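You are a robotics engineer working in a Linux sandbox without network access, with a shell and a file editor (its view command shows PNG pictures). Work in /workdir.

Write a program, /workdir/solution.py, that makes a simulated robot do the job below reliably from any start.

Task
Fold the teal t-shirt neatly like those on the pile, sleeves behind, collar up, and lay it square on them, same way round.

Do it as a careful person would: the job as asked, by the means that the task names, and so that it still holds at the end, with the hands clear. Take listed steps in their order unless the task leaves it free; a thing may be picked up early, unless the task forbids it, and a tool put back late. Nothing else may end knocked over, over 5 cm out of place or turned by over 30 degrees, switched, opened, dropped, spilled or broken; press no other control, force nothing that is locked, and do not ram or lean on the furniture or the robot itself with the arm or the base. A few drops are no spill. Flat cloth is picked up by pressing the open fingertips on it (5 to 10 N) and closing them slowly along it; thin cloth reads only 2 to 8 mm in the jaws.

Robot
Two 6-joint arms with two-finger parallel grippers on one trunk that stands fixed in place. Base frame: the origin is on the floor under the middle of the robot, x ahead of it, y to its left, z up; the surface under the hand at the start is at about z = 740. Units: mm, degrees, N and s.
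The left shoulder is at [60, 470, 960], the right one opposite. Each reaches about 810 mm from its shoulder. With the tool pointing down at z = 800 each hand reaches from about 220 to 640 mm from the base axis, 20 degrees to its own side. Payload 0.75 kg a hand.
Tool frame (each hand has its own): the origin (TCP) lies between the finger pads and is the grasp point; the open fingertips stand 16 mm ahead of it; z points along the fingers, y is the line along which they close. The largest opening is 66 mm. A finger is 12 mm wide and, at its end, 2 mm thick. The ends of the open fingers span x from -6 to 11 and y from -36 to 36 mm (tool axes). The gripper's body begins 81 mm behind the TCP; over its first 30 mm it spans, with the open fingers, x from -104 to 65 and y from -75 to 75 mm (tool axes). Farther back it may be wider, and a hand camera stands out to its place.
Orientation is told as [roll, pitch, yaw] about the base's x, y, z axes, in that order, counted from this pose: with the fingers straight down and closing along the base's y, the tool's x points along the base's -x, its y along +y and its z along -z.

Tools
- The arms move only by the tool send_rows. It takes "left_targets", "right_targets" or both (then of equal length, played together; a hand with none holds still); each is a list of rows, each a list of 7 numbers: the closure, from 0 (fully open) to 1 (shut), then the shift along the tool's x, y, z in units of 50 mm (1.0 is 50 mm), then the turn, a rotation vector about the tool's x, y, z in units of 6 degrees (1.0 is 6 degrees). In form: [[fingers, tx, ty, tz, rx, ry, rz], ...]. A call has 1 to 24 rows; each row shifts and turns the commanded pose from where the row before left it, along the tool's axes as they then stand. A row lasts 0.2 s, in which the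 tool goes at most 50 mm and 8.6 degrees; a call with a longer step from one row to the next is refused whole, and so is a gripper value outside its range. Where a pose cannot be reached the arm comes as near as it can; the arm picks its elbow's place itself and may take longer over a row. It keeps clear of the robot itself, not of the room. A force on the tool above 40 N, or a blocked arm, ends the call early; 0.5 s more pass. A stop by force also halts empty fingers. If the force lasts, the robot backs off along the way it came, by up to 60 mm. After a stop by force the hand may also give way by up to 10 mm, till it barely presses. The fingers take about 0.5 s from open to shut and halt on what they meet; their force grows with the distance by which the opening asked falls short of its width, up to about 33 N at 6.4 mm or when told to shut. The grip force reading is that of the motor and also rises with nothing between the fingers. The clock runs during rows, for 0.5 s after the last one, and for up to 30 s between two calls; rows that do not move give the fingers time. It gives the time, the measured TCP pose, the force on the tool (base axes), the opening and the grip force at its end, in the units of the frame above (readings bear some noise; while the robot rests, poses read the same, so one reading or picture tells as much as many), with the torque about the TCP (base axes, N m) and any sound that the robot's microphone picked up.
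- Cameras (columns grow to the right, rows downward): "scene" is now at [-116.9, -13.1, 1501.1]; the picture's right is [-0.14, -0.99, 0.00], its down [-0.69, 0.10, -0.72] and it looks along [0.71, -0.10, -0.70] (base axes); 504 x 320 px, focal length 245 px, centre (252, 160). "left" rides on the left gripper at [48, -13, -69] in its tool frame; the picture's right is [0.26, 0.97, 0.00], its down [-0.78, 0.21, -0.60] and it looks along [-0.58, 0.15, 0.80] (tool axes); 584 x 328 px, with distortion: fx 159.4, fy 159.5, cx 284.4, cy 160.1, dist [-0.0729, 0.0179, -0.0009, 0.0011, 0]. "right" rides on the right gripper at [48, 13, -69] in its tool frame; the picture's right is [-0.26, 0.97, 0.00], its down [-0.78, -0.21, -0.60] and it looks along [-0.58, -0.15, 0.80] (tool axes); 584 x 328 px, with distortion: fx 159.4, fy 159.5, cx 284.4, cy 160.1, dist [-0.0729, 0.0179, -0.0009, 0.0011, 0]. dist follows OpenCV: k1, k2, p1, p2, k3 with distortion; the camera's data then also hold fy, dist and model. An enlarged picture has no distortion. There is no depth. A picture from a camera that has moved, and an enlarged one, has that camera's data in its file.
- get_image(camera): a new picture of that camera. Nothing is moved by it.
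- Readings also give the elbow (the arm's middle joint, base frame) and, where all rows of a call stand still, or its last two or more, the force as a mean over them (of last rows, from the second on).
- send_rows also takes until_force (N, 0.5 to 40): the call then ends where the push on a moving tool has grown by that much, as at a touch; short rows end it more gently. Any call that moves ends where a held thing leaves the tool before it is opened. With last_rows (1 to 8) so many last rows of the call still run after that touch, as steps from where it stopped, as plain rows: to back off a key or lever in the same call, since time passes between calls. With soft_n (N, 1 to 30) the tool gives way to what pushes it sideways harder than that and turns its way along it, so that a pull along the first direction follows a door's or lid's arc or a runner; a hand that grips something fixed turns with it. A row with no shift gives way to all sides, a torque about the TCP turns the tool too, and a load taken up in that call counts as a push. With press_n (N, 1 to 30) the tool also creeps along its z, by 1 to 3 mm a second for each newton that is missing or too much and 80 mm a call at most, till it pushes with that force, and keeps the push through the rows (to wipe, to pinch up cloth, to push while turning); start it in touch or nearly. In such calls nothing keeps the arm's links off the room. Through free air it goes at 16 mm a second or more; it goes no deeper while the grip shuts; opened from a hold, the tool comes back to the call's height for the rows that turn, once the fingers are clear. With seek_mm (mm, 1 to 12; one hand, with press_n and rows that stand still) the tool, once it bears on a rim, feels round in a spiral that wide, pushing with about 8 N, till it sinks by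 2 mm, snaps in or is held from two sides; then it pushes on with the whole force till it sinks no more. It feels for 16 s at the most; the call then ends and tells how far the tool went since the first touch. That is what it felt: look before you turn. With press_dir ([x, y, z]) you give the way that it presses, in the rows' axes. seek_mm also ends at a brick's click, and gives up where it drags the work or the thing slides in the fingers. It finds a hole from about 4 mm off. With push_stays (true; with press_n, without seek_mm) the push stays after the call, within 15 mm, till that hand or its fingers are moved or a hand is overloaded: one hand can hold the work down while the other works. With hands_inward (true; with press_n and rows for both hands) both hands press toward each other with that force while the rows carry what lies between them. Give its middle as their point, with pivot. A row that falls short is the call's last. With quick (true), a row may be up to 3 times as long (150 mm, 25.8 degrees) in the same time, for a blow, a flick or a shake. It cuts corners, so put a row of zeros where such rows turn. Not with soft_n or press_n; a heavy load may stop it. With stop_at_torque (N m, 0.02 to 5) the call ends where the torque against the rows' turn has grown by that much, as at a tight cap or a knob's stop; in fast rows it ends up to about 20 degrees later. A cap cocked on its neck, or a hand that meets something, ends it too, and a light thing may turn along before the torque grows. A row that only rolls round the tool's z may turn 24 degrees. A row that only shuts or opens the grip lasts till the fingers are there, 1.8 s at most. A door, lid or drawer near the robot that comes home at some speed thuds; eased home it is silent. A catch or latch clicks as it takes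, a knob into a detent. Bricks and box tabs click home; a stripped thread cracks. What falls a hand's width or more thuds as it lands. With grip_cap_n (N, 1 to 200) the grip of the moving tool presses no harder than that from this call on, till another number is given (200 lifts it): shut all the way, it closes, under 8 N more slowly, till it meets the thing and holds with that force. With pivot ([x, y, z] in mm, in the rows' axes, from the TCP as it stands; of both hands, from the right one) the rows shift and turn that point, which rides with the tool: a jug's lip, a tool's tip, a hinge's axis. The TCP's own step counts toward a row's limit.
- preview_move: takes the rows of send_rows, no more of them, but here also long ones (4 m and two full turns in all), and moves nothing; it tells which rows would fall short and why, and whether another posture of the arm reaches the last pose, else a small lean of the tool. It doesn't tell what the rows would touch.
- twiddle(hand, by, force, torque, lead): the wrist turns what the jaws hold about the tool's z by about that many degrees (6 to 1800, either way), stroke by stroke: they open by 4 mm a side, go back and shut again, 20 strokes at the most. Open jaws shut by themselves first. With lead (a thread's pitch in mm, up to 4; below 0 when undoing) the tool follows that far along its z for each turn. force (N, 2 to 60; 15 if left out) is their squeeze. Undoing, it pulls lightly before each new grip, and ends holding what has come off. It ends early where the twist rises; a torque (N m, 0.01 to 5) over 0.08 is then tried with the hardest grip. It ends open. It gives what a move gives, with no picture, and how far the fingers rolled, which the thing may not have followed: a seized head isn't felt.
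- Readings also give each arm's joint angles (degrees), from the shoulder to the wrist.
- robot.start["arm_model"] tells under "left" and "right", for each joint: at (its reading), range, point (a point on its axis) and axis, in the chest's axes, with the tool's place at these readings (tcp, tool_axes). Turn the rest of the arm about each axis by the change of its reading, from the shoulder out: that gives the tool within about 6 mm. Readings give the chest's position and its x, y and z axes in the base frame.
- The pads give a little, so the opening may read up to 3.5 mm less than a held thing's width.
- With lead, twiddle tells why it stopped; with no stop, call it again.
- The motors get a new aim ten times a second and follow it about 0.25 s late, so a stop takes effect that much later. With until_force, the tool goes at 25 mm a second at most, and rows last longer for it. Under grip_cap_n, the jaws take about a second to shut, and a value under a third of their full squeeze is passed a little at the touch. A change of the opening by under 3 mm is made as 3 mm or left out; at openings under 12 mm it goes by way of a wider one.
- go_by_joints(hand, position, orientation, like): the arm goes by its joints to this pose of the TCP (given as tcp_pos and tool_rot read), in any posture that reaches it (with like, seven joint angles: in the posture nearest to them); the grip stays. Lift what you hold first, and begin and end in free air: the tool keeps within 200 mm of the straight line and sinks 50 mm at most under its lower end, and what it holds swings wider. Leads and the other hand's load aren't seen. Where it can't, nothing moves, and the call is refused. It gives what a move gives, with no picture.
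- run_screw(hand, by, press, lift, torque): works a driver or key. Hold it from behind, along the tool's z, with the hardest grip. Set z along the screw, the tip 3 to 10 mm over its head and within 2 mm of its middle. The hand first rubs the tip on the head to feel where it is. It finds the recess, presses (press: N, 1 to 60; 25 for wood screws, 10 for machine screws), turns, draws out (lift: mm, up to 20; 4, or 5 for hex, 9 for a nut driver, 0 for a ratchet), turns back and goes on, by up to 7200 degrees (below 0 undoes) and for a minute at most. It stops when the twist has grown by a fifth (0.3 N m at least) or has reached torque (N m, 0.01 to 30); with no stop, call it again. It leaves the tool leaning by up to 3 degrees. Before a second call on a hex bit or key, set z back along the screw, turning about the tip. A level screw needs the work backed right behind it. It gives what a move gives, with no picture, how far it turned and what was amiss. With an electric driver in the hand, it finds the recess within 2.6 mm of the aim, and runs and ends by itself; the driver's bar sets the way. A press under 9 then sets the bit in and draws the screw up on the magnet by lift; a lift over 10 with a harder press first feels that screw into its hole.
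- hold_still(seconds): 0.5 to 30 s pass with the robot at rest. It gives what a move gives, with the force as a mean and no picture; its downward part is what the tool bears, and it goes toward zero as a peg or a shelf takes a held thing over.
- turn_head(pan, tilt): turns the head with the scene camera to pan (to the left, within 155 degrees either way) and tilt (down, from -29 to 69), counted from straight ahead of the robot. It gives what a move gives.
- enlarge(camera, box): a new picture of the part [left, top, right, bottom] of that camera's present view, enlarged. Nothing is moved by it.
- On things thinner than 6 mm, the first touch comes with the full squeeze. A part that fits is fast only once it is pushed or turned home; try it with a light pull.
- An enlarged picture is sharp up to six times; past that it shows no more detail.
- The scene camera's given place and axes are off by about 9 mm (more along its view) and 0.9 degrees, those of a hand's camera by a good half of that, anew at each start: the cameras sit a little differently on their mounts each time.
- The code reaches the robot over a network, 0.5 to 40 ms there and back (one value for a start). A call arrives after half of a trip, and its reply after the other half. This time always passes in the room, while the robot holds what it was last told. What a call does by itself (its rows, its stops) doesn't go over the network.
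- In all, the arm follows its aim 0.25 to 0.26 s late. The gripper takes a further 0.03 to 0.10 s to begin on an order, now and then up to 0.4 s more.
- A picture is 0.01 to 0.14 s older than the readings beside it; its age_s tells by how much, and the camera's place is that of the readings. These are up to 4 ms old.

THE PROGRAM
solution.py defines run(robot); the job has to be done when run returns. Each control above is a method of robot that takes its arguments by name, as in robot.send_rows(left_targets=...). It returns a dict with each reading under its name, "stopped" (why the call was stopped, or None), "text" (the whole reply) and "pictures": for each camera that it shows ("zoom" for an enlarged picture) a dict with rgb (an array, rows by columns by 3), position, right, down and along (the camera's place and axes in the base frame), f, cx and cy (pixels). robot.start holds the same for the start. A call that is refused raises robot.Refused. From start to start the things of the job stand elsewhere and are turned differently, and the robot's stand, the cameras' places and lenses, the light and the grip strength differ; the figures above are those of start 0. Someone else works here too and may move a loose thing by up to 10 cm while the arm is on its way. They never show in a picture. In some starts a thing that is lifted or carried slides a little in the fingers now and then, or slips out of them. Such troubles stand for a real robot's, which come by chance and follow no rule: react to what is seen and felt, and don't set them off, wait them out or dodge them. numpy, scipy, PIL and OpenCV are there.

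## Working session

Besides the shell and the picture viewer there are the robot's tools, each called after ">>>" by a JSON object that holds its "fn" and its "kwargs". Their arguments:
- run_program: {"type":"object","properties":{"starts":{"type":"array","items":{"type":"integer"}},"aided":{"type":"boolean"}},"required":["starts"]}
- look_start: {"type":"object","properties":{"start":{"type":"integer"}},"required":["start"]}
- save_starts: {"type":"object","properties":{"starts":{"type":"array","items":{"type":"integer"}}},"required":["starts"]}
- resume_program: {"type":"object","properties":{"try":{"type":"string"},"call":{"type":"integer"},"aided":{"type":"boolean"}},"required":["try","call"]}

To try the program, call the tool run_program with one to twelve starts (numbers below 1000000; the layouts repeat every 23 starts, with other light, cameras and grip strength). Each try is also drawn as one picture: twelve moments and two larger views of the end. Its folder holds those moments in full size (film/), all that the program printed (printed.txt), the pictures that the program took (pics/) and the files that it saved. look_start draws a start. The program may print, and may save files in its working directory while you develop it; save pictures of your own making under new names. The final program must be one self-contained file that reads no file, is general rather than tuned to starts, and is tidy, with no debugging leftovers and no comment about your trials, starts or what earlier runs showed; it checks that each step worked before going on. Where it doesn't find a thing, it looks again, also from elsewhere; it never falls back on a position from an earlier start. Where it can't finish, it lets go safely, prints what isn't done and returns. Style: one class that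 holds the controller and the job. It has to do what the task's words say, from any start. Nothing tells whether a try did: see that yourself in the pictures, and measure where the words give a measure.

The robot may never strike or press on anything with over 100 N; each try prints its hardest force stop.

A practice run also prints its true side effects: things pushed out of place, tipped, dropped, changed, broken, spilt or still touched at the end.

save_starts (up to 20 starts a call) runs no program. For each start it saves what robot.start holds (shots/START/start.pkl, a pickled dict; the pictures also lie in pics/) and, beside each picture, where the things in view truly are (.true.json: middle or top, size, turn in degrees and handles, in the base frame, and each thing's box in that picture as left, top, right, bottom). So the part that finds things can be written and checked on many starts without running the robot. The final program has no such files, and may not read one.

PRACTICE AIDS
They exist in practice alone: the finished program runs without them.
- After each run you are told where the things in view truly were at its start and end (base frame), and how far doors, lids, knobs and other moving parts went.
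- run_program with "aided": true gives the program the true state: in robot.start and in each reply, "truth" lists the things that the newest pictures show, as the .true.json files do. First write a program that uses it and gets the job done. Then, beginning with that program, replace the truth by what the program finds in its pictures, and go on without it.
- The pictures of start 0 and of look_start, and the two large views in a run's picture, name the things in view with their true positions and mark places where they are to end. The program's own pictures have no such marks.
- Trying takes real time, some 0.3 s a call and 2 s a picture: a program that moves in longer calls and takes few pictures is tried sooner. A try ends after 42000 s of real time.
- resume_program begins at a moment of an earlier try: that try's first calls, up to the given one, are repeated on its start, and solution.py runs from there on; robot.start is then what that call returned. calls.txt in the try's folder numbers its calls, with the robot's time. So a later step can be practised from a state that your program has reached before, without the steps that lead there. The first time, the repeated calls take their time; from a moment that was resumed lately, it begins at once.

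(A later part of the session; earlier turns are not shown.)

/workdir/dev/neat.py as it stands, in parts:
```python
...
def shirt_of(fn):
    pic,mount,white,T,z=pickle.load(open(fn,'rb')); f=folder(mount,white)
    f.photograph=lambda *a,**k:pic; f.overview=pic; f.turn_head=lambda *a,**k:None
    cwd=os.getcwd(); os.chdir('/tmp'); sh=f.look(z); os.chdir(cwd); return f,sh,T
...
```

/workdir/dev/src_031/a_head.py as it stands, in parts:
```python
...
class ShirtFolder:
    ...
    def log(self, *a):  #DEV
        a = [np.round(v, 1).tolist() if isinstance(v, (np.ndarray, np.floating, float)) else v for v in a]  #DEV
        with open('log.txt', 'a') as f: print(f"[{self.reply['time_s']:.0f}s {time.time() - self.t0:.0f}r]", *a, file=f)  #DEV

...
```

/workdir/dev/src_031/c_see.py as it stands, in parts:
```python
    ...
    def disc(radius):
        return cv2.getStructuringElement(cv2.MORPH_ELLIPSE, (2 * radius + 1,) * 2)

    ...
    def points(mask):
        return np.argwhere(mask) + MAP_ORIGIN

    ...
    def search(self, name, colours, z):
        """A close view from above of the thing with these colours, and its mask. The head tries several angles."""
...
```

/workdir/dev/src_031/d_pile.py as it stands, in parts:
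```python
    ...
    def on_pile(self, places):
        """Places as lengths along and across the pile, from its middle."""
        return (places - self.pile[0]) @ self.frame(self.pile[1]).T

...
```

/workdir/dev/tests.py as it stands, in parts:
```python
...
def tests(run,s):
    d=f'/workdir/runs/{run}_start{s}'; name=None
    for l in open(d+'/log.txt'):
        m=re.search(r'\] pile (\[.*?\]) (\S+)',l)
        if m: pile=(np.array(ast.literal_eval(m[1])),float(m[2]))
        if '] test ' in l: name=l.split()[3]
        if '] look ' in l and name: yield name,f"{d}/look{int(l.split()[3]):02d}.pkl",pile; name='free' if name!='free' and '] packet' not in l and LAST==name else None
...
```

View /workdir/pics/b.png

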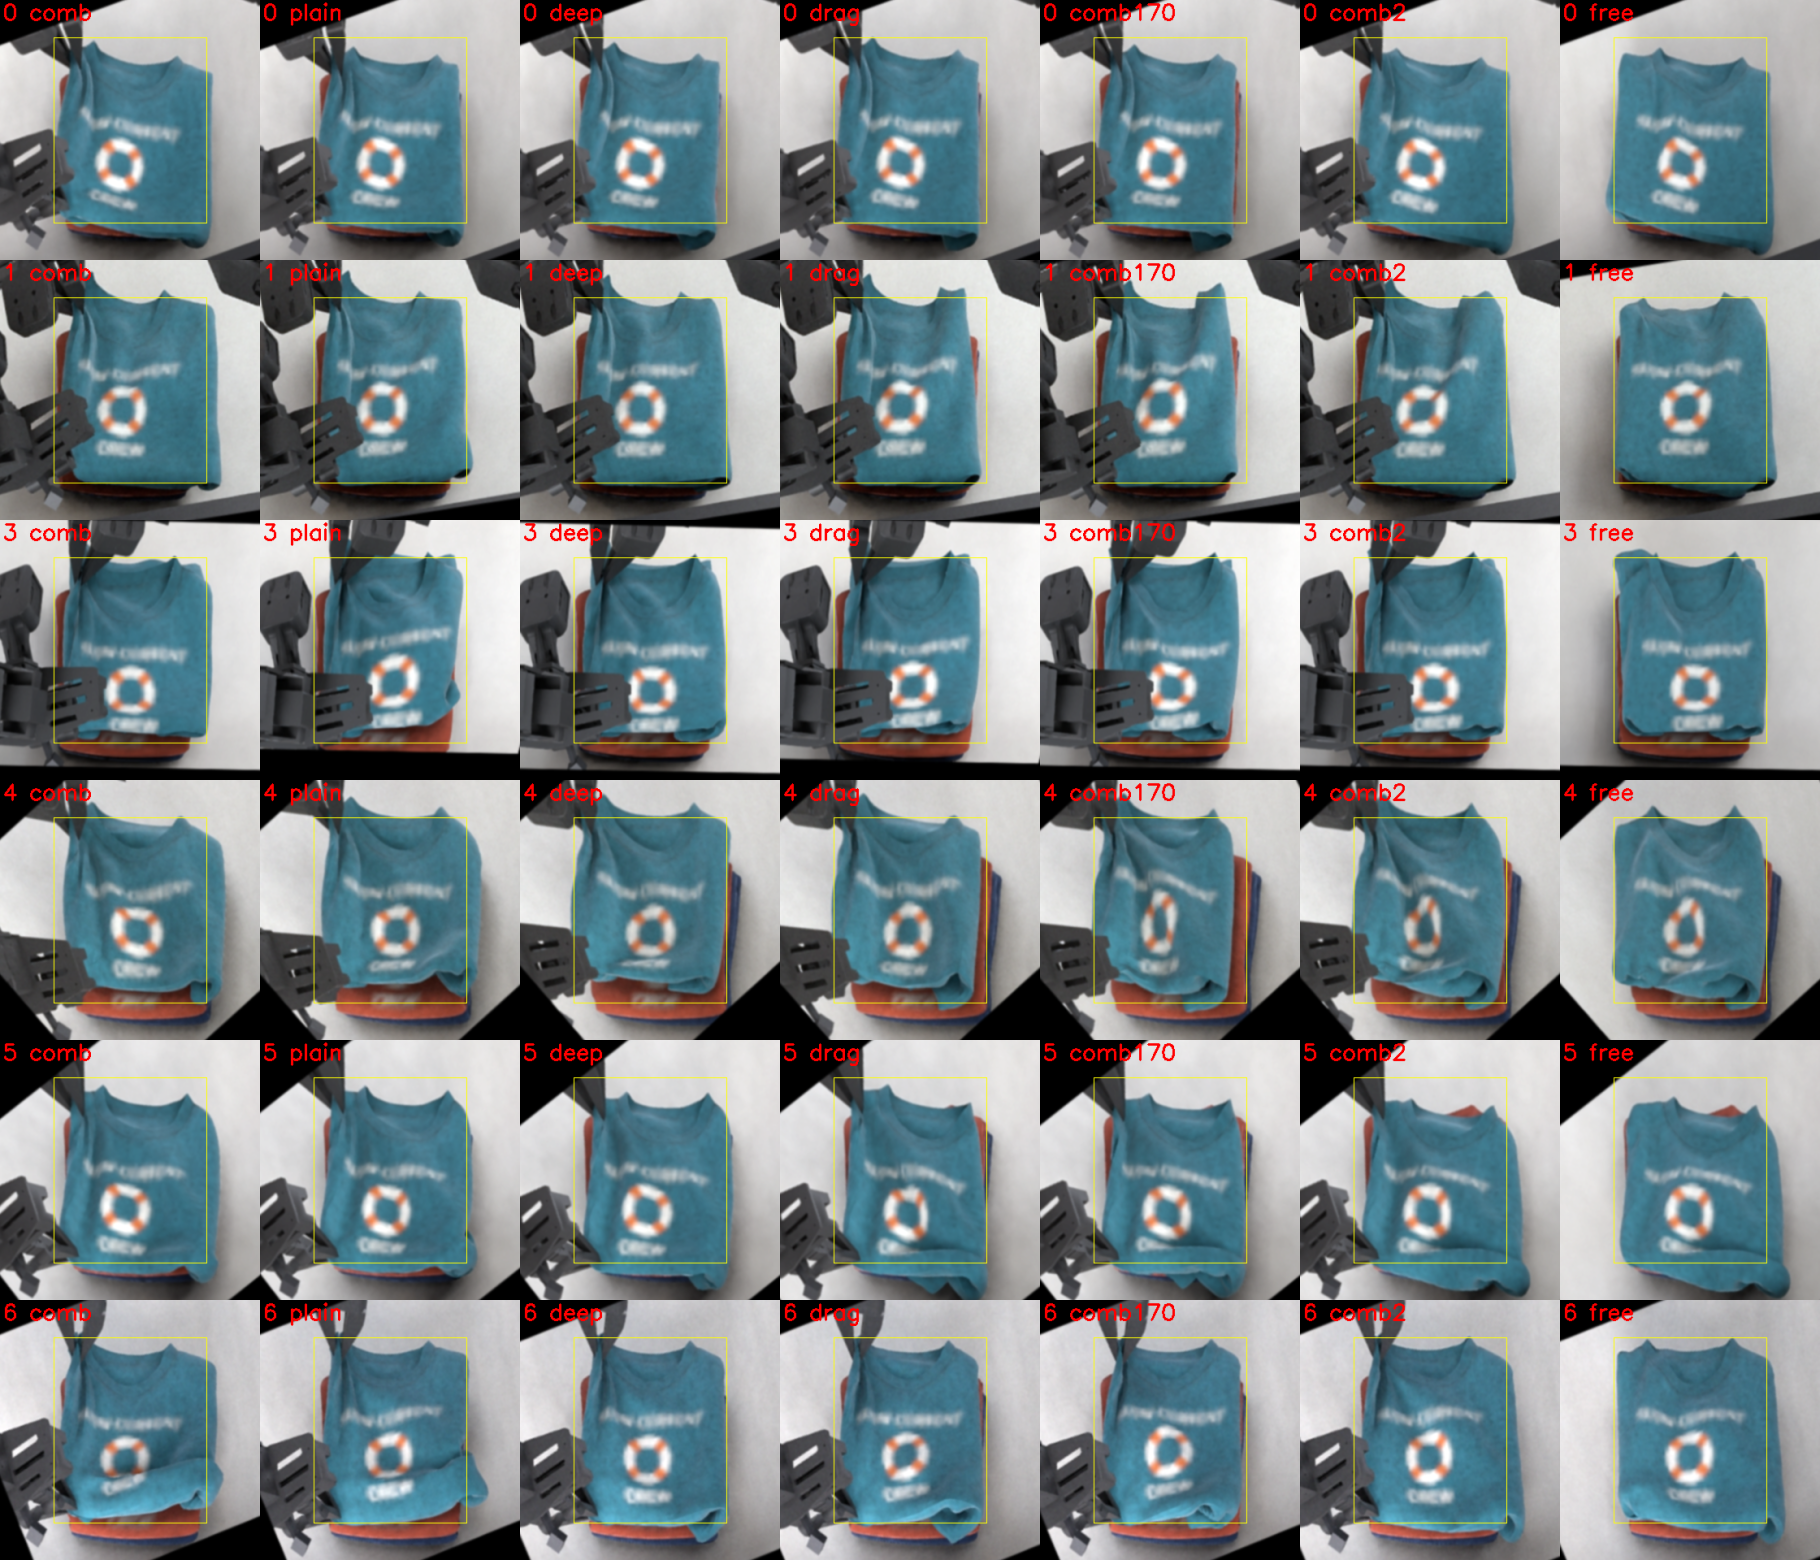

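View /workdir/pics/a.png

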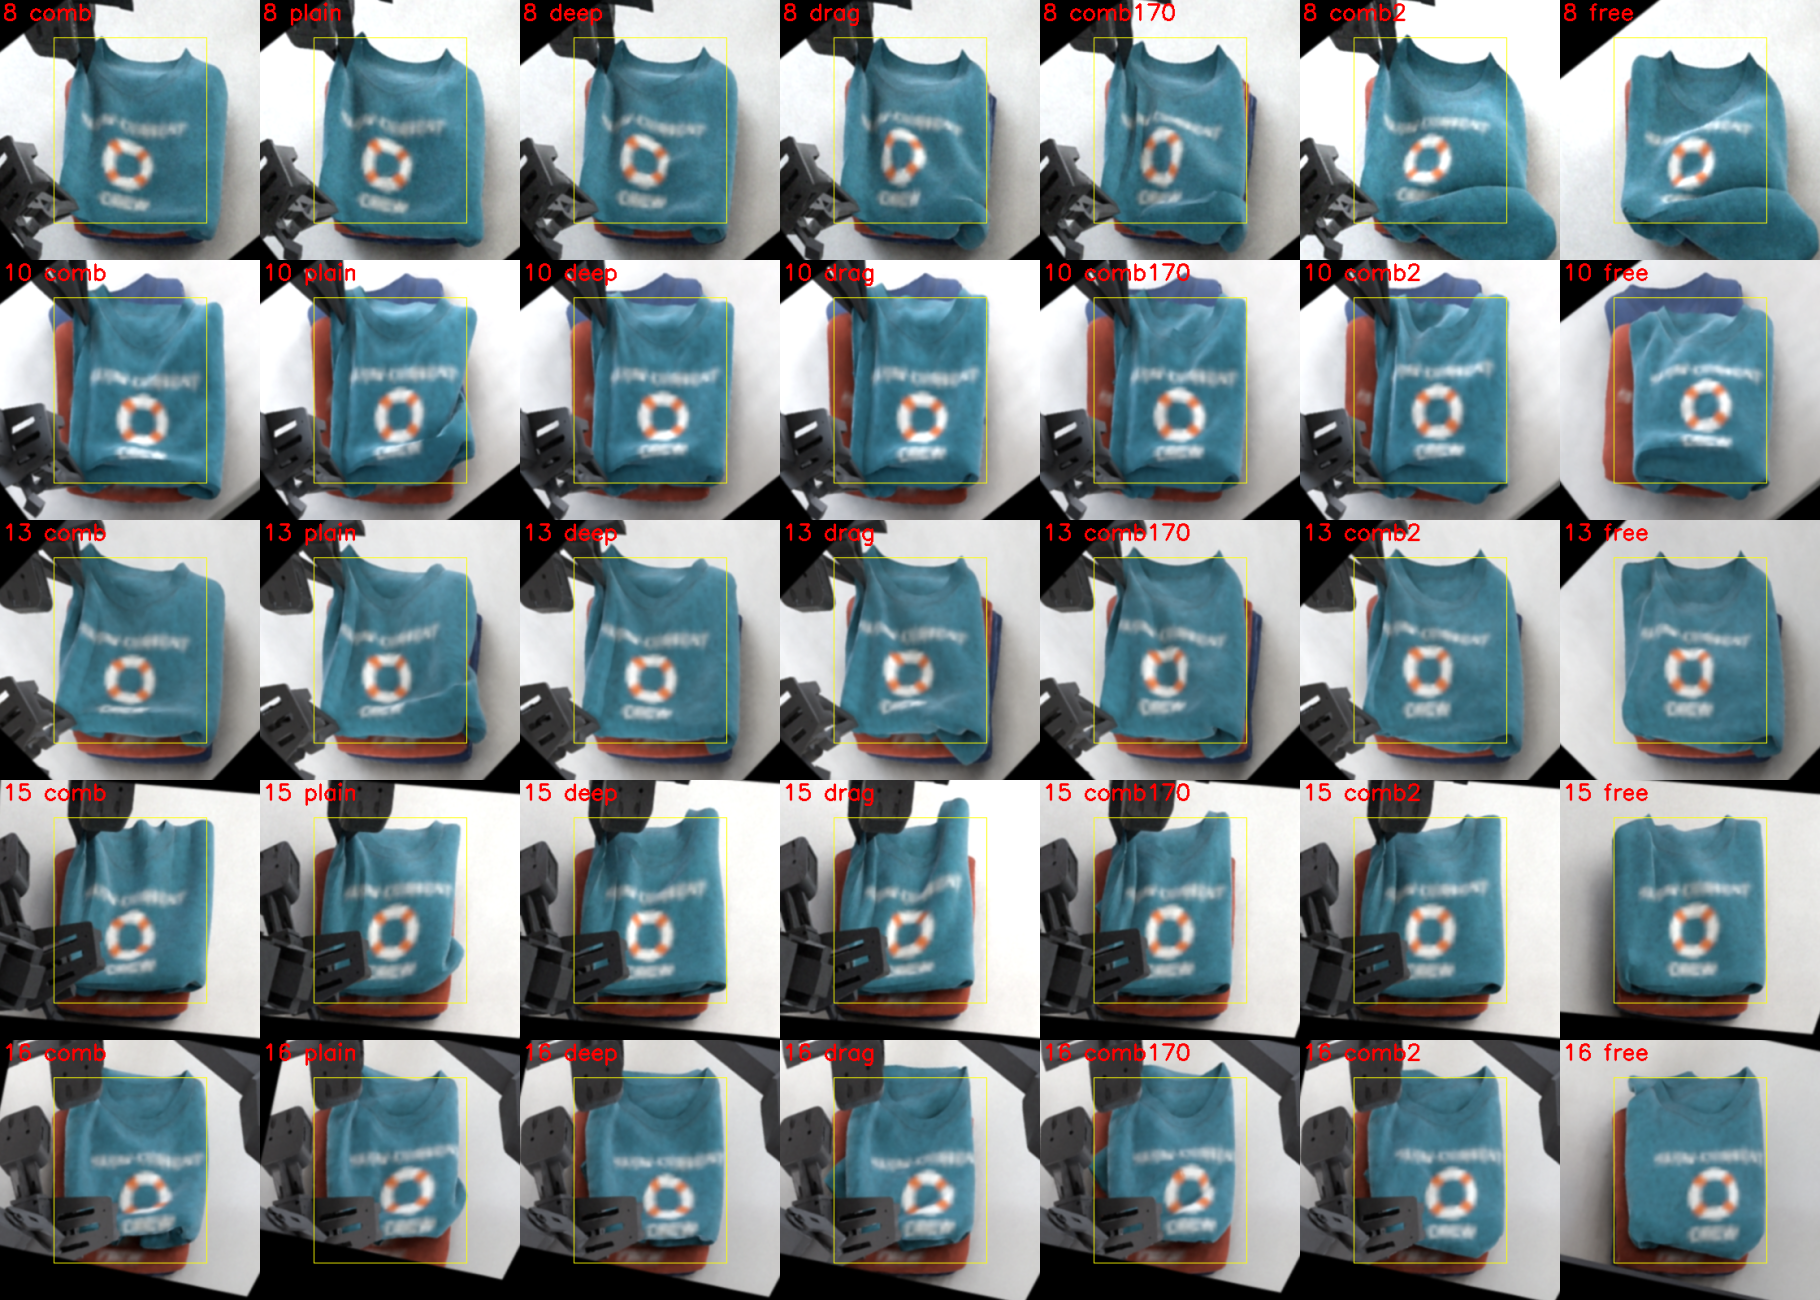

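```bash
cd /workdir && grep -h 'STOP' runs/02[5-9]*/log.txt runs/03*/log.txt | sed 's/^\[[^]]*\] //' | sed 's/[0-9.]\+/N/g' | sort | uniq -c | sort -rn | head -20; grep -h 'out of reach' runs/02[5-9]*/log.txt runs/03*/log.txt | cut -c1-230 | head -40
```

```text
    259 STOP stopped in row N (left hand): the force on the tool changed by as much as was asked; the commanded pose now li []
    250 STOP stopped in row N (right hand): the force on the tool changed by as much as was asked; the commanded pose now l []
     62 STOP  ['left hand out of reach, approached as far as the arm can: row N (row N: joint N at its end (N is at the shoulder); short by N mm and N degrees)']
     34 STOP stopped in row N (right hand): the force on the tool changed by as much as was asked; the commanded pose now  []
     23 STOP  ['right hand out of reach, approached as far as the arm can: row N (row N: joint N at its end (N is at the shoulder); short by N mm and N degrees)']
     20 STOP stopped in row N (left hand): the force on the tool changed by as much as was asked; the commanded pose now l []
      5 STOP  ["left hand out of reach, approached as far as the arm can: row N (row N: the arm can't take that pose from this posture; short by N mm and N degre"]
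      4 STOP stopped in row N (right hand): the force on the tool passed its limit at N N (the readings are from after the []
      3 STOP stopped in row N (right hand): the held thing left the tool; the commanded pose is now the measured one []
      3 STOP  ["right hand out of reach, approached as far as the arm can: row N (row N: the arm would meet the robot's body; short by N mm and N degrees)"]
      2 STOP  ['right hand out of reach, approached as far as the arm can: row N (row N: the arm is stretched; short by N mm and N degrees)']
      2 STOP  ["left hand out of reach, approached as far as the arm can: row N (row N: the arm would meet the robot's body; short by N mm and N degrees)"]
      1 STOP stopped in row N (left hand): the held thing left the tool; the commanded pose is now the measured one []
      1 STOP  ['right hand out of reach, approached as far as the arm can: row N (row N: the arm would meet the other arm; short by N mm and N degrees)']
      1 STOP  ["left hand out of reach, approached as far as the arm can: row N (row N: the arm can't take that pose from this posture; short by N mm and N degree"]
[102s 1358r] STOP  ['left hand out of reach, approached as far as the arm can: row 5 (row 5: joint 6 at its end (1 is at the shoulder); short by 17.0 mm and 6.0 degrees)']
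[102s 1397r] STOP  ['left hand out of reach, approached as far as the arm can: row 4 (row 4: joint 6 at its end (1 is at the shoulder); short by 17.0 mm and 6.0 degrees)']
[128s 1453r] STOP  ['right hand out of reach, approached as far as the arm can: row 2 (row 2: joint 2 at its end (1 is at the shoulder); short by 7.0 mm and 0.0 degrees)']
[99s 1347r] STOP  ['left hand out of reach, approached as far as the arm can: row 5 (row 5: joint 6 at its end (1 is at the shoulder); short by 17.0 mm and 6.0 degrees)']
[59s 618r] STOP  ["left hand out of reach, approached as far as the arm can: row 3 (row 3: the arm can't take that pose from this posture; short by 46.0 mm and 0.0 degre"]
[60s 654r] STOP  ["left hand out of reach, approached as far as the arm can: row 1 (row 1: the arm can't take that pose from this posture; short by 48.0 mm and 2.0 degre"]
[105s 1220r] STOP  ['right hand out of reach, approached as far as the arm can: row 2 (row 2: joint 2 at its end (1 is at the shoulder); short by 5.0 mm and 0.0 degrees)']
[24s 70r] STOP  ["left hand out of reach, approached as far as the arm can: row 2 (row 2: the arm would meet the robot's body; short by 15.0 mm and 0.0 degrees)"]
[134s 1459r] STOP  ['right hand out of reach, approached as far as the arm can: row 2 (row 2: joint 2 at its end (1 is at the shoulder); short by 5.0 mm and 0.0 degrees)']
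[102s 1404r] STOP  ['left hand out of reach, approached as far as the arm can: row 5 (row 5: joint 6 at its end (1 is at the shoulder); short by 17.0 mm and 6.0 degrees)']
[129s 1464r] STOP  ['right hand out of reach, approached as far as the arm can: row 2 (row 2: joint 2 at its end (1 is at the shoulder); short by 10.0 mm and 0.0 degrees)']
[28s 222r] STOP  ["left hand out of reach, approached as far as the arm can: row 2 (row 2: the arm can't take that pose from this posture; short by 38.0 mm and 0.0 degre"]
[29s 252r] STOP  ["left hand out of reach, approached as far as the arm can: row 1 (row 1: the arm can't take that pose from this posture; short by 49.0 mm and 5.0 degre"]
[73s 1064r] STOP  ['right hand out of reach, approached as far as the arm can: row 2 (row 2: joint 2 at its end (1 is at the shoulder); short by 10.0 mm and 0.0 degrees)']
[131s 1522r] STOP  ['right hand out of reach, approached as far as the arm can: row 2 (row 2: joint 2 at its end (1 is at the shoulder); short by 9.0 mm and 0.0 degrees)']
[132s 1545r] STOP  ['right hand out of reach, approached as far as the arm can: row 2 (row 2: joint 2 at its end (1 is at the shoulder); short by 1.0 mm and 0.0 degrees)']
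[27s 182r] STOP  ["left hand out of reach, approached as far as the arm can: row 1 (row 1: the arm can't take that pose from this posture; short by 6.0 mm and 0.0 degree"]
[28s 207r] STOP  ["left hand out of reach, approached as far as the arm can: row 1 (row 1: the arm can't take that pose from this posture; short by 41.0 mm and 2.0 degre"]
[57s 793r] STOP  ['right hand out of reach, approached as far as the arm can: row 2 (row 2: joint 2 at its end (1 is at the shoulder); short by 4.0 mm and 0.0 degrees)']
[104s 1429r] STOP  ['left hand out of reach, approached as far as the arm can: row 5 (row 5: joint 6 at its end (1 is at the shoulder); short by 18.0 mm and 6.0 degrees)']
[116s 1455r] STOP  ['right hand out of reach, approached as far as the arm can: row 2 (row 2: joint 2 at its end (1 is at the shoulder); short by 5.0 mm and 0.0 degrees)']
[46s 678r] STOP  ['right hand out of reach, approached as far as the arm can: row 5 (row 5: joint 2 at its end (1 is at the shoulder); short by 4.0 mm and 3.0 degrees)']
[104s 947r] STOP  ['left hand out of reach, approached as far as the arm can: row 5 (row 5: joint 6 at its end (1 is at the shoulder); short by 10.0 mm and 4.0 degrees)']
[106s 992r] STOP  ['left hand out of reach, approached as far as the arm can: row 5 (row 5: joint 6 at its end (1 is at the shoulder); short by 11.0 mm and 4.0 degrees)']
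[134s 1016r] STOP  ['right hand out of reach, approached as far as the arm can: row 1 (row 1: joint 2 at its end (1 is at the shoulder); short by 17.0 mm and 0.0 degrees)']
[135s 1017r] STOP  ['right hand out of reach, approached as far as the arm can: row 3 (row 3: joint 2 at its end (1 is at the shoulder); short by 21.0 mm and 0.0 degrees)']
[104s 929r] STOP  ['left hand out of reach, approached as far as the arm can: row 5 (row 5: joint 6 at its end (1 is at the shoulder); short by 11.0 mm and 4.0 degrees)']
[176s 1480r] STOP  ['right hand out of reach, approached as far as the arm can: row 1 (row 1: joint 2 at its end (1 is at the shoulder); short by 24.0 mm and 0.0 degrees)']
[177s 1481r] STOP  ['right hand out of reach, approached as far as the arm can: row 3 (row 3: joint 2 at its end (1 is at the shoulder); short by 32.0 mm and 0.0 degrees)']
[236s 1853r] STOP  ['right hand out of reach, approached as far as the arm can: row 5 (row 5: joint 6 at its end (1 is at the shoulder); short by 10.0 mm and 3.0 degrees)']
[294s 2148r] STOP  ['left hand out of reach, approached as far as the arm can: row 7 (row 7: joint 6 at its end (1 is at the shoulder); short by 11.0 mm and 4.0 degrees)']
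[107s 1053r] STOP  ['left hand out of reach, approached as far as the arm can: row 5 (row 5: joint 6 at its end (1 is at the shoulder); short by 11.0 mm and 4.0 degrees)']
[106s 1285r] STOP  ['left hand out of reach, approached as far as the arm can: row 5 (row 5: joint 6 at its end (1 is at the shoulder); short by 13.0 mm and 4.0 degrees)']
[104s 1239r] STOP  ['left hand out of reach, approached as far as the arm can: row 5 (row 5: joint 6 at its end (1 is at the shoulder); short by 14.0 mm and 5.0 degrees)']
[120s 1361r] STOP  ['left hand out of reach, approached as far as the arm can: row 5 (row 5: joint 6 at its end (1 is at the shoulder); short by 16.0 mm and 5.0 degrees)']
[452s 5065r] STOP  ['left hand out of reach, approached as far as the arm can: row 7 (row 7: joint 6 at its end (1 is at the shoulder); short by 20.0 mm and 8.0 degrees)']
[538s 5769r] STOP  ['left hand out of reach, approached as far as the arm can: row 5 (row 5: joint 6 at its end (1 is at the shoulder); short by 12.0 mm and 4.0 degrees)']
[786s 8215r] STOP  ['left hand out of reach, approached as far as the arm can: row 5 (row 5: joint 6 at its end (1 is at the shoulder); short by 12.0 mm and 4.0 degrees)']
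[1050s 11006r] STOP  ['left hand out of reach, approached as far as the arm can: row 6 (row 6: joint 6 at its end (1 is at the shoulder); short by 17.0 mm and 6.0 degrees)']
[104s 1254r] STOP  ['left hand out of reach, approached as far as the arm can: row 5 (row 5: joint 6 at its end (1 is at the shoulder); short by 11.0 mm and 4.0 degrees)']
```

```bash
cd /workdir && grep -B3 -A4 "robot's body" runs/031_start9/log.txt | cut -c1-240; grep -n '' runs/031_start9/calls.txt | sed -n 60,80p | cut -c1-200
```

```text
[121s 808r] carried | l [472, 194, 1012] err [-2, -6, -14] F [5, -4, 1] w 2.3 g 22 | r [366, -96, 1024] err [1, 4, -12] F [4, 6, 0] w 2.0 g 25
[121s 808r] taut 160.0
[124s 848r] carried | l [499, -137, 1020] err [-5, -2, -14] F [-1, -1, 1] w 2.3 g 21 | r [200, -86, 1024] err [5, -6, 1] F [0, -4, -2] w 2.0 g 25
[128s 888r] STOP  ["right hand out of reach, approached as far as the arm can: row 15 (row 15: the arm would meet the robot's body; short by 3.0 mm and 1.0 degrees)"]
[128s 888r] carried | l [551, 165, 755] err [0, 0, 0] F [-4, 1, 1] w 2.3 g 21 | r [249, 212, 753] err [0, 0, 0] F [0, 0, 1] w 2.0 g 25
[137s 977r] carried | l [516, 216, 755] err [-4, 4, 1] F [-4, 1, 1] w 2.3 g 21 | r [511, -88, 745] err [-9, 5, -9] F [-5, -4, 2] w 2.0 g 25
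[148s 1057r] look 5 area 61407 print 2 {'centre': [461.0, 63.0, 752.0], 'corners': [[512.0, 251.0, 759.0], [365.0, 200.0, 742.0], [370.0, -85.0, 759.0], [528.0, -87.0, 752.0]], 'top_z': 796.0, 'own_corners': [[365.0, 200.0, 742.0], [379.0, 
[148s 1057r] fit [420.1, 66.4, 1.3, -56.9] mean 3.0999999046325684 [0, 0, 1, 4, 7, 7, 0, -1, -1, 0, -1] [3, 0, 1, 6, 1, -2, -4, -3, -1, -1, 1] [18, 11]
60:60 79.9 s get_image
61:61 80.0 s enlarge
62:62 83.5 s send_rows
63:63 84.6 s send_rows
64:64 85.8 s send_rows
65:65 87.0 s send_rows
66:66 88.2 s send_rows
67:67 89.2 s send_rows
68:68 92.2 s send_rows
69:69 94.0 s send_rows
70:70 96.7 s send_rows
71:71 101.3 s send_rows
72:72 102.7 s send_rows
73:73 103.5 s send_rows
74:74 107.1 s send_rows
75:75 107.8 s go_by_joints
76:76 108.6 s go_by_joints
77:77 108.6 s get_image
78:78 108.6 s enlarge
79:79 112.4 s send_rows
80:80 113.5 s send_rows
```

```bash
cd /workdir && cat > dev/inhold.py <<'E'
import sys;sys.path.insert(0,'/workdir/dev')
import tests as TT
from tests import *
TT.LAST='comb2'
def feats(fn,pile):
    f,sh,T,z=shirt_of(fn); f.pile=pile
    P=f.on_pile(sh.points); part=P[P[:,1]<-10]
    near,far=part[:,0].min(),part[:,0].max()
    cols=[part[np.abs(part[:,1]-c)<2,0].min() for c in range(-70,-10,8)]
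    right=np.array([P[np.abs(P[:,0]-a)<2,1].min() for a in range(-70,71,10)])
    shade=np.log(cv2.GaussianBlur(sh.view[...,2],(0,0),2)+1e-3)
    plain=(sh.distance<-16)&(cv2.dilate(sh.print_mask.astype(np.uint8),f.disc(14))==0)
    band=np.abs(shade-cv2.GaussianBlur(shade,(0,0),6))[plain]; q=f.on_pile(f.points(plain))
    pr=f.on_pile(sh.printed)
    return dict(near=near+114.5,nearmed=np.median(cols)+114.5,far=far-114.5,right=np.median(right)+94.5,rightmax=P[:,1].min()+94.5,left=P[:,1].max()-94.5,wr=1000*band[q[:,1]<25].mean(),wrall=1000*band.mean(),np=len(pr),pa=pr[:,0].mean(),pc=pr[:,1].mean())
if __name__=='__main__':
  for s in sys.argv[2].split(','):
    for name,fn,pile in TT.tests(sys.argv[1],s):
        print(s.ljust(2),name.ljust(8),' '.join(f'{k} {v:5.0f}' for k,v in feats(fn,pile).items()))
E
python3 dev/inhold.py 031 0,1,3,4,5,6,8,10,13,15,16
```

```text
0  comb     near   -29 nearmed   -20 far   -25 right    -4 rightmax    -6 left    -5 wr    14 wrall    19 np  4477 pa   -34 pc    10
0  plain    near   -27 nearmed   -15 far   -24 right     8 rightmax     4 left    -7 wr    16 wrall    20 np  4549 pa   -34 pc     8
0  deep     near   -32 nearmed   -26 far   -23 right    11 rightmax     9 left    -6 wr    16 wrall    22 np  4422 pa   -34 pc     8
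0  drag     near   -33 nearmed   -25 far   -19 right    12 rightmax    10 left    -6 wr    17 wrall    23 np  4667 pa   -34 pc     8
0  comb170  near   -34 nearmed   -30 far   -24 right    16 rightmax    14 left    -7 wr    18 wrall    24 np  4521 pa   -34 pc     8
0  comb2    near   -38 nearmed   -27 far   -27 right    -3 rightmax    -8 left    -6 wr    14 wrall    16 np  4719 pa   -38 pc     8
0  free     near   -38 nearmed   -27 far   -27 right    -4 rightmax    -8 left     9 wr    14 wrall    14 np  4536 pa   -37 pc    10
1  comb     near    -8 nearmed    -6 far     6 right   -12 rightmax   -16 left   -12 wr    15 wrall    21 np  4441 pa   -22 pc     7
1  plain    near    -1 nearmed    -0 far     5 right     4 rightmax    -6 left   -11 wr    17 wrall    21 np  1171 pa    27 pc    -0
1  deep     near   -10 nearmed    -4 far     4 right     2 rightmax    -5 left   -10 wr    20 wrall    25 np  1211 pa    24 pc     0
1  drag     near   -10 nearmed    -6 far    10 right    16 rightmax     8 left   -10 wr    20 wrall    27 np  1141 pa    27 pc    -3
1  comb170  near    -5 nearmed    -4 far    16 right    16 rightmax    12 left   -10 wr    19 wrall    30 np  1034 pa    29 pc    -8
1  comb2    near   -20 nearmed   -17 far     6 right    -0 rightmax   -10 left   -10 wr    19 wrall    24 np  3402 pa   -11 pc     6
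1  free     near   -20 nearmed   -14 far     4 right    -4 rightmax   -11 left    -1 wr    17 wrall    17 np  4572 pa   -17 pc     6
3  comb     near     8 nearmed    10 far    -1 right    -4 rightmax    -6 left   -12 wr    18 wrall    22 np  1400 pa    -4 pc   -11
3  plain    near    23 nearmed    35 far     4 right    12 rightmax     6 left   -14 wr    28 wrall    37 np  1272 pa    15 pc   -19
3  deep     near     2 nearmed     4 far     1 right     4 rightmax     2 left   -12 wr    24 wrall    32 np  1595 pa    -0 pc   -11
3  drag     near    12 nearmed    14 far     6 right    10 rightmax    10 left   -12 wr    20 wrall    31 np  1346 pa     4 pc   -14
3  comb170  near     4 nearmed     6 far     3 right    12 rightmax    10 left   -14 wr    20 wrall    32 np  1321 pa     1 pc   -14
3  comb2    near     5 nearmed     8 far     4 right     4 rightmax     2 left   -14 wr    20 wrall    28 np  1401 pa     1 pc   -13
3  free     near     5 nearmed     7 far     4 right     2 rightmax     2 left    -2 wr    20 wrall    20 np  3827 pa   -26 pc    -6
4  comb     near     0 nearmed    16 far    -1 right   -20 rightmax   -22 left   -12 wr    21 wrall    26 np  4308 pa   -25 pc    -9
4  plain    near     9 nearmed    27 far    10 right   -15 rightmax   -16 left   -10 wr    24 wrall    27 np  3674 pa   -17 pc    -6
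4  deep     near    13 nearmed    15 far    15 right     3 rightmax    -3 left     2 wr    20 wrall    26 np  3509 pa   -14 pc    -0
4  drag     near    -7 nearmed     0 far     0 right    11 rightmax     9 left     2 wr    30 wrall    31 np  3527 pa   -19 pc     4
4  comb170  near    -9 nearmed    -5 far     7 right    19 rightmax    17 left     1 wr    33 wrall    35 np  3119 pa   -11 pc    11
4  comb2    near    -6 nearmed     3 far    15 right     5 rightmax     3 left     1 wr    30 wrall    32 np  2740 pa    -9 pc     8
4  free     near    -7 nearmed     1 far    12 right     3 rightmax     2 left     0 wr    27 wrall    25 np  3403 pa   -13 pc     7
5  comb     near   -23 nearmed   -11 far   -22 right   -13 rightmax   -15 left    -8 wr    16 wrall    21 np  4403 pa   -45 pc     4
5  plain    near   -20 nearmed    -8 far   -18 right    -4 rightmax   -11 left    -9 wr    16 wrall    19 np  4158 pa   -46 pc     3
5  deep     near   -34 nearmed   -18 far   -22 right    -5 rightmax    -7 left   -13 wr    16 wrall    20 np  4435 pa   -48 pc     2
5  drag     near   -48 nearmed   -35 far   -34 right     8 rightmax     0 left   -12 wr    30 wrall    29 np  3908 pa   -46 pc     3
5  comb170  near   -42 nearmed   -32 far   -30 right     6 rightmax     1 left   -11 wr    27 wrall    27 np  3893 pa   -43 pc     2
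5  comb2    near   -40 nearmed   -33 far   -37 right   -14 rightmax   -27 left   -11 wr    22 wrall    23 np  4083 pa   -46 pc     2
5  free     near   -42 nearmed   -34 far   -37 right   -14 rightmax   -27 left    -9 wr    21 wrall    20 np  4309 pa   -45 pc     0
6  comb     near    12 nearmed    17 far   -10 right   -10 rightmax   -19 left    -9 wr    21 wrall    26 np  3112 pa   -25 pc     6
6  plain    near     2 nearmed     7 far    -7 right    -0 rightmax   -25 left   -12 wr    20 wrall    24 np  4027 pa   -29 pc     0
6  deep     near   -25 nearmed    -3 far    -7 right     3 rightmax    -1 left   -11 wr    24 wrall    26 np  4322 pa   -31 pc     1
6  drag     near   -25 nearmed   -14 far    -7 right     9 rightmax     5 left    -9 wr    34 wrall    34 np  4078 pa   -27 pc     4
6  comb170  near    -6 nearmed    -4 far    -5 right    10 rightmax     7 left   -12 wr    21 wrall    22 np  4010 pa   -23 pc     1
6  comb2    near   -23 nearmed    -9 far    -2 right   -11 rightmax   -21 left   -11 wr    17 wrall    21 np  4531 pa   -29 pc     1
6  free     near   -24 nearmed    -9 far    -3 right   -13 rightmax   -21 left    -5 wr    17 wrall    17 np  4356 pa   -27 pc     1
8  comb     near   -22 nearmed   -11 far   -15 right   -21 rightmax   -25 left    -7 wr    19 wrall    25 np  4176 pa   -38 pc     1
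8  plain    near   -29 nearmed   -20 far   -16 right   -20 rightmax   -22 left    -6 wr    21 wrall    27 np  4163 pa   -39 pc     2
8  deep     near   -26 nearmed    -9 far   -15 right   -11 rightmax   -12 left    -7 wr    21 wrall    29 np  3926 pa   -33 pc     2
8  drag     near   -32 nearmed   -21 far   -18 right    -3 rightmax    -8 left    -9 wr    29 wrall    36 np  3401 pa   -24 pc     2
8  comb170  near   -36 nearmed   -26 far   -11 right     2 rightmax    -4 left    -9 wr    30 wrall    38 np  3370 pa   -26 pc     4
8  comb2    near   -84 nearmed   -47 far   -21 right   -22 rightmax   -60 left    -8 wr    31 wrall    33 np  4238 pa   -27 pc     0
8  free     near   -85 nearmed   -48 far   -22 right   -23 rightmax   -63 left    -9 wr    31 wrall    31 np  4086 pa   -30 pc    -3
10 comb     near   -20 nearmed    -4 far     2 right   -22 rightmax   -22 left   -19 wr    28 wrall    32 np  4898 pa   -26 pc   -14
10 plain    near    -2 nearmed    -1 far     1 right    -2 rightmax   -11 left   -19 wr    30 wrall    41 np  4858 pa   -19 pc   -14
10 deep     near    -4 nearmed    -3 far     3 right    -4 rightmax    -8 left   -21 wr    26 wrall    33 np  4662 pa   -23 pc   -17
10 drag     near    -8 nearmed    -7 far    10 right     2 rightmax    -1 left   -20 wr    26 wrall    36 np  5064 pa   -25 pc   -16
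10 comb170  near   -10 nearmed    -9 far     5 right     2 rightmax     1 left   -20 wr    28 wrall    36 np  4807 pa   -24 pc   -13
10 comb2    near   -26 nearmed   -20 far     7 right    -1 rightmax    -2 left   -20 wr    27 wrall    40 np  4925 pa   -19 pc   -12
10 free     near   -20 nearmed   -13 far   -10 right    -6 rightmax    -7 left   -21 wr    21 wrall    28 np  4341 pa   -13 pc   -20
13 comb     near    -5 nearmed     9 far    -8 right   -19 rightmax   -21 left    -4 wr    19 wrall    22 np  3875 pa   -25 pc    -1
13 plain    near     1 nearmed     8 far   -10 right   -11 rightmax   -23 left    -9 wr    21 wrall    25 np  3670 pa   -26 pc     4
13 deep     near   -13 nearmed     5 far    -4 right   -15 rightmax   -16 left   -11 wr    19 wrall    24 np  4383 pa   -29 pc    -2
13 drag     near   -26 nearmed    -2 far    -1 right     2 rightmax    -6 left    -9 wr    31 wrall    32 np  3705 pa   -20 pc     2
13 comb170  near   -20 nearmed   -11 far     6 right     2 rightmax    -4 left    -8 wr    27 wrall    28 np  3908 pa   -22 pc     4
13 comb2    near   -19 nearmed    -9 far     6 right   -16 rightmax   -20 left   -12 wr    19 wrall    22 np  4383 pa   -23 pc    -1
13 free     near   -21 nearmed    -9 far     4 right   -17 rightmax   -21 left   -10 wr    19 wrall    21 np  4424 pa   -23 pc    -1
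15 comb     near    13 nearmed    15 far    -4 right    -5 rightmax    -8 left    -9 wr    25 wrall    41 np  1159 pa    16 pc   -13
15 plain    near    10 nearmed    15 far    -7 right    15 rightmax     5 left   -10 wr    22 wrall    45 np   224 pa    23 pc    26
15 deep     near     9 nearmed    11 far    11 right     5 rightmax     1 left    -9 wr    21 wrall    25 np  1336 pa    22 pc   -18
15 drag     near    15 nearmed    18 far    23 right    19 rightmax    17 left    -9 wr    28 wrall    40 np  1111 pa    26 pc   -14
15 comb170  near     8 nearmed    12 far     6 right    20 rightmax    19 left    -3 wr    19 wrall    35 np  1176 pa    23 pc   -18
15 comb2    near     8 nearmed    11 far     2 right     7 rightmax     4 left    -9 wr    19 wrall    31 np  1149 pa    26 pc   -22
15 free     near     9 nearmed    11 far     1 right     4 rightmax     2 left     1 wr    17 wrall    22 np  4477 pa   -19 pc    -6
16 comb     near    18 nearmed    20 far     7 right     1 rightmax    -1 left   -14 wr    23 wrall    27 np  1259 pa    12 pc   -27
16 plain    near    32 nearmed    39 far     7 right    11 rightmax     1 left   -17 wr    23 wrall    30 np   321 pa    14 pc    23
16 deep     near    20 nearmed    22 far    10 right     6 rightmax     5 left   -10 wr    24 wrall    26 np   473 pa    10 pc    21
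16 drag     near    19 nearmed    23 far    12 right    17 rightmax    16 left    11 wr    26 wrall    31 np   459 pa     8 pc    25
16 comb170  near    26 nearmed    27 far    17 right    17 rightmax    15 left     6 wr    24 wrall    31 np  3158 pa   -31 pc   -21
16 comb2    near     8 nearmed    11 far    12 right     5 rightmax     4 left   -14 wr    19 wrall    22 np   467 pa    18 pc    18
16 free     near     6 nearmed     9 far    12 right     4 rightmax     3 left   -15 wr    16 wrall    15 np  3659 pa   -32 pc   -22
```

```bash
cd /workdir && cat > dev/tfin.py <<'E'
import sys,re,ast,glob,numpy as np
def tr(l): return [ast.literal_eval(m) for m in re.findall(r"\{[^}]*\}",l)]
for d in sorted(glob.glob(f'/workdir/runs/{sys.argv[1]}_start*'),key=lambda s:int(s.split('start')[1])):
    red=None; name=''
    for l in open(d+'/log.txt'):
        if '] pile' in l:
            m=re.search(r'\] pile (\[.*?\]) (\S+)',l); est=(np.array(ast.literal_eval(m[1])),float(m[2]))
            if tr(l) and 'yaw' in tr(l)[0]: red=tr(l)[0]
        if '] test' in l: name=l.split()[3]
        if '] look' in l and tr(l): T=tr(l)[0]
        if '] packet' in l and red and (len(sys.argv)<3 or name in sys.argv[2:]):
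            a=np.radians(red['yaw']+90); F=np.array([[np.cos(a),np.sin(a)],[-np.sin(a),np.cos(a)]]); g=lambda p:np.r_[F@(np.array(p[:2])-red['centre'][:2]),p[2]].round().astype(int).tolist()
            C=sorted([g(c) for c in T['corners']],key=lambda c:(c[0]>0,c[1]>0))
            print(d.split('start')[1].ljust(2),name.ljust(7),'est',g([*est[0],0])[:2],'corners',C,'own',[g(c)[:2] for c in T['own_corners']],'neck',g(T['neck']),'top',T['top_z'])
E
python3 dev/tfin.py 031 deep comb2
```

```text
0  deep    est [-5, 2] corners [[-132, -80, 805], [-117, 88, 815], [89, -86, 796], [106, 64, 794]] own [[78, 16], [43, -6], [-13, 60], [18, -44]] neck [99, -6, 783] top 823.0
0  comb2   est [-5, 2] corners [[-136, -99, 781], [-116, 89, 816], [80, -99, 792], [102, 68, 796]] own [[73, 6], [26, -28], [-33, 29], [21, -45]] neck [96, -10, 783] top 824.0
0  comb2   est [-5, 2] corners [[-137, -98, 782], [-108, 98, 814], [80, -100, 791], [98, 85, 797]] own [[74, 7], [26, -28], [-33, 29], [20, -45]] neck [97, -12, 783] top 816.0
1  deep    est [2, -4] corners [[-111, -102, 797], [-101, 76, 815], [113, -81, 791], [129, 54, 815]] own [[81, 13], [38, -14], [16, 39], [27, -54]] neck [121, 11, 782] top 828.0
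1  comb2   est [2, -4] corners [[-110, -106, 801], [-101, 77, 813], [108, -87, 790], [130, 51, 810]] own [[77, 4], [35, -21], [14, 32], [22, -59]] neck [119, 3, 783] top 823.0
1  comb2   est [2, -4] corners [[-108, -109, 799], [-97, 88, 804], [112, -84, 784], [116, 74, 788]] own [[77, 4], [36, -21], [14, 32], [22, -60]] neck [118, 7, 776] top 814.0
3  deep    est [2, 2] corners [[-100, -87, 796], [-103, 66, 793], [122, -76, 789], [122, 74, 796]] own [[129, 59], [86, 16], [-12, 52], [-1, -37]] neck [105, -4, 793] top 821.0
3  comb2   est [2, 2] corners [[-97, -91, 796], [-104, 63, 794], [120, -83, 785], [120, 75, 796]] own [[128, 60], [96, 2], [4, 52], [10, -47]] neck [107, -2, 793] top 820.0
3  comb2   est [2, 2] corners [[-97, -92, 795], [-92, 80, 801], [120, -84, 784], [119, 95, 788]] own [[128, 60], [96, 2], [4, 52], [10, -47]] neck [108, -4, 793] top 818.0
4  deep    est [-1, -1] corners [[-94, -79, 811], [-97, 72, 818], [113, -91, 793], [109, 83, 796]] own [[117, 63], [104, -20], [40, 55], [33, -23]] neck [120, -1, 795] top 833.0
4  comb2   est [-1, -1] corners [[-109, -82, 805], [-96, 71, 819], [103, -77, 789], [113, 75, 798]] own [[115, 44], [47, 6], [-4, 53], [30, -31]] neck [117, 0, 797] top 834.0
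4  comb2   est [-1, -1] corners [[-110, -84, 801], [-92, 86, 804], [102, -80, 789], [110, 91, 776]] own [[116, 43], [46, 5], [-4, 53], [30, -32]] neck [117, -6, 786] top 831.0
5  deep    est [-12, -3] corners [[-140, -79, 787], [-121, 75, 808], [68, -95, 789], [91, 59, 799]] own [[66, 6], [45, -12], [-39, 38], [12, -53]] neck [88, -20, 787] top 818.0
5  comb2   est [-12, -3] corners [[-146, -107, 782], [-121, 74, 815], [84, -78, 796], [89, 55, 795]] own [[62, 3], [3, -22], [-76, 10], [9, -52]] neck [81, -24, 783] top 822.0
5  comb2   est [-12, -3] corners [[-140, -115, 782], [-120, 79, 811], [84, -82, 796], [81, 71, 799]] own [[62, 2], [3, -22], [-76, 9], [9, -52]] neck [81, -27, 783] top 815.0
6  deep    est [-2, 0] corners [[-112, -95, 809], [-112, 76, 808], [101, -86, 787], [124, 57, 796]] own [[101, 53], [44, 0], [-1, 46], [22, -44]] neck [108, 6, 785] top 824.0
6  comb2   est [-2, 0] corners [[-122, -113, 788], [-112, 74, 809], [99, -94, 783], [126, 60, 795]] own [[102, 49], [28, -28], [-2, 19], [17, -44]] neck [113, 8, 785] top 821.0
6  comb2   est [-2, 0] corners [[-121, -113, 796], [-106, 81, 803], [100, -97, 784], [102, 86, 782]] own [[98, 41], [28, -28], [-2, 19], [17, -45]] neck [113, 2, 783] top 819.0
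8  deep    est [-9, -5] corners [[-126, -87, 804], [-125, 62, 822], [83, -100, 784], [102, 52, 804]] own [[66, 6], [56, -32], [-9, 27], [27, -54]] neck [100, -12, 783] top 832.0
8  comb2   est [-9, -5] corners [[-134, -141, 766], [-124, 63, 821], [78, -99, 779], [105, 47, 802]] own [[-12, -77], [-113, -35], [-45, 1], [20, -57]] neck [98, -22, 786] top 830.0
8  comb2   est [-9, -5] corners [[-124, -156, 761], [-124, 71, 795], [78, -99, 779], [80, 73, 797]] own [[-12, -77], [-113, -35], [-45, 1], [21, -56]] neck [93, -23, 783] top 823.0
10 deep    est [-6, -3] corners [[-106, -81, 797], [-116, 63, 787], [107, -102, 797], [121, 39, 801]] own [[79, 27], [83, -9], [39, 58], [5, -54]] neck [108, -14, 796] top 825.0
10 comb2   est [-6, -3] corners [[-106, -92, 785], [-117, 68, 784], [108, -95, 802], [108, 49, 808]] own [[69, 18], [48, 0], [29, 55], [-1, -52]] neck [108, -13, 796] top 823.0
10 comb2   est [-6, -3] corners [[-105, -95, 784], [-119, 62, 806], [113, -94, 779], [84, 77, 795]] own [[70, 15], [49, -2], [32, 54], [1, -53]] neck [110, -15, 783] top 821.0
13 deep    est [-3, -1] corners [[-114, -106, 800], [-110, 67, 813], [102, -98, 791], [124, 45, 806]] own [[103, 58], [49, -24], [1, 26], [37, -40]] neck [111, -7, 790] top 821.0
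13 comb2   est [-3, -1] corners [[-116, -111, 789], [-110, 67, 816], [106, -90, 783], [110, 59, 801]] own [[82, 54], [25, -5], [-20, 21], [32, -46]] neck [115, -12, 788] top 822.0
13 comb2   est [-3, -1] corners [[-116, -111, 787], [-104, 73, 806], [105, -91, 784], [96, 72, 799]] own [[78, 52], [24, -5], [-20, 21], [31, -47]] neck [115, -13, 784] top 816.0
15 deep    est [2, -1] corners [[-91, -96, 793], [-104, 76, 808], [116, -80, 804], [106, 68, 791]] own [[103, 23], [96, -5], [17, 54], [36, -43]] neck [114, 0, 785] top 820.0
15 comb2   est [2, -1] corners [[-91, -90, 800], [-105, 77, 807], [114, -83, 801], [128, 47, 789]] own [[97, 19], [92, -2], [22, 57], [35, -36]] neck [111, 3, 783] top 819.0
15 comb2   est [2, -1] corners [[-92, -92, 799], [-98, 75, 796], [116, -86, 792], [96, 92, 804]] own [[97, 19], [92, -2], [22, 57], [35, -38]] neck [112, 3, 782] top 815.0
16 deep    est [6, -4] corners [[-85, -81, 800], [-89, 72, 826], [138, -74, 777], [127, 69, 808]] own [[129, 30], [118, 8], [21, 76], [8, -53]] neck [111, -15, 793] top 831.0
16 comb2   est [6, -4] corners [[-92, -78, 801], [-89, 71, 826], [118, -82, 794], [122, 73, 797]] own [[120, 18], [86, 22], [13, 71], [6, -56]] neck [115, -13, 798] top 832.0
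16 comb2   est [6, -4] corners [[-91, -81, 798], [-88, 71, 811], [118, -83, 793], [123, 74, 790]] own [[119, 16], [86, 22], [13, 72], [6, -57]] neck [114, -15, 798] top 819.0
```

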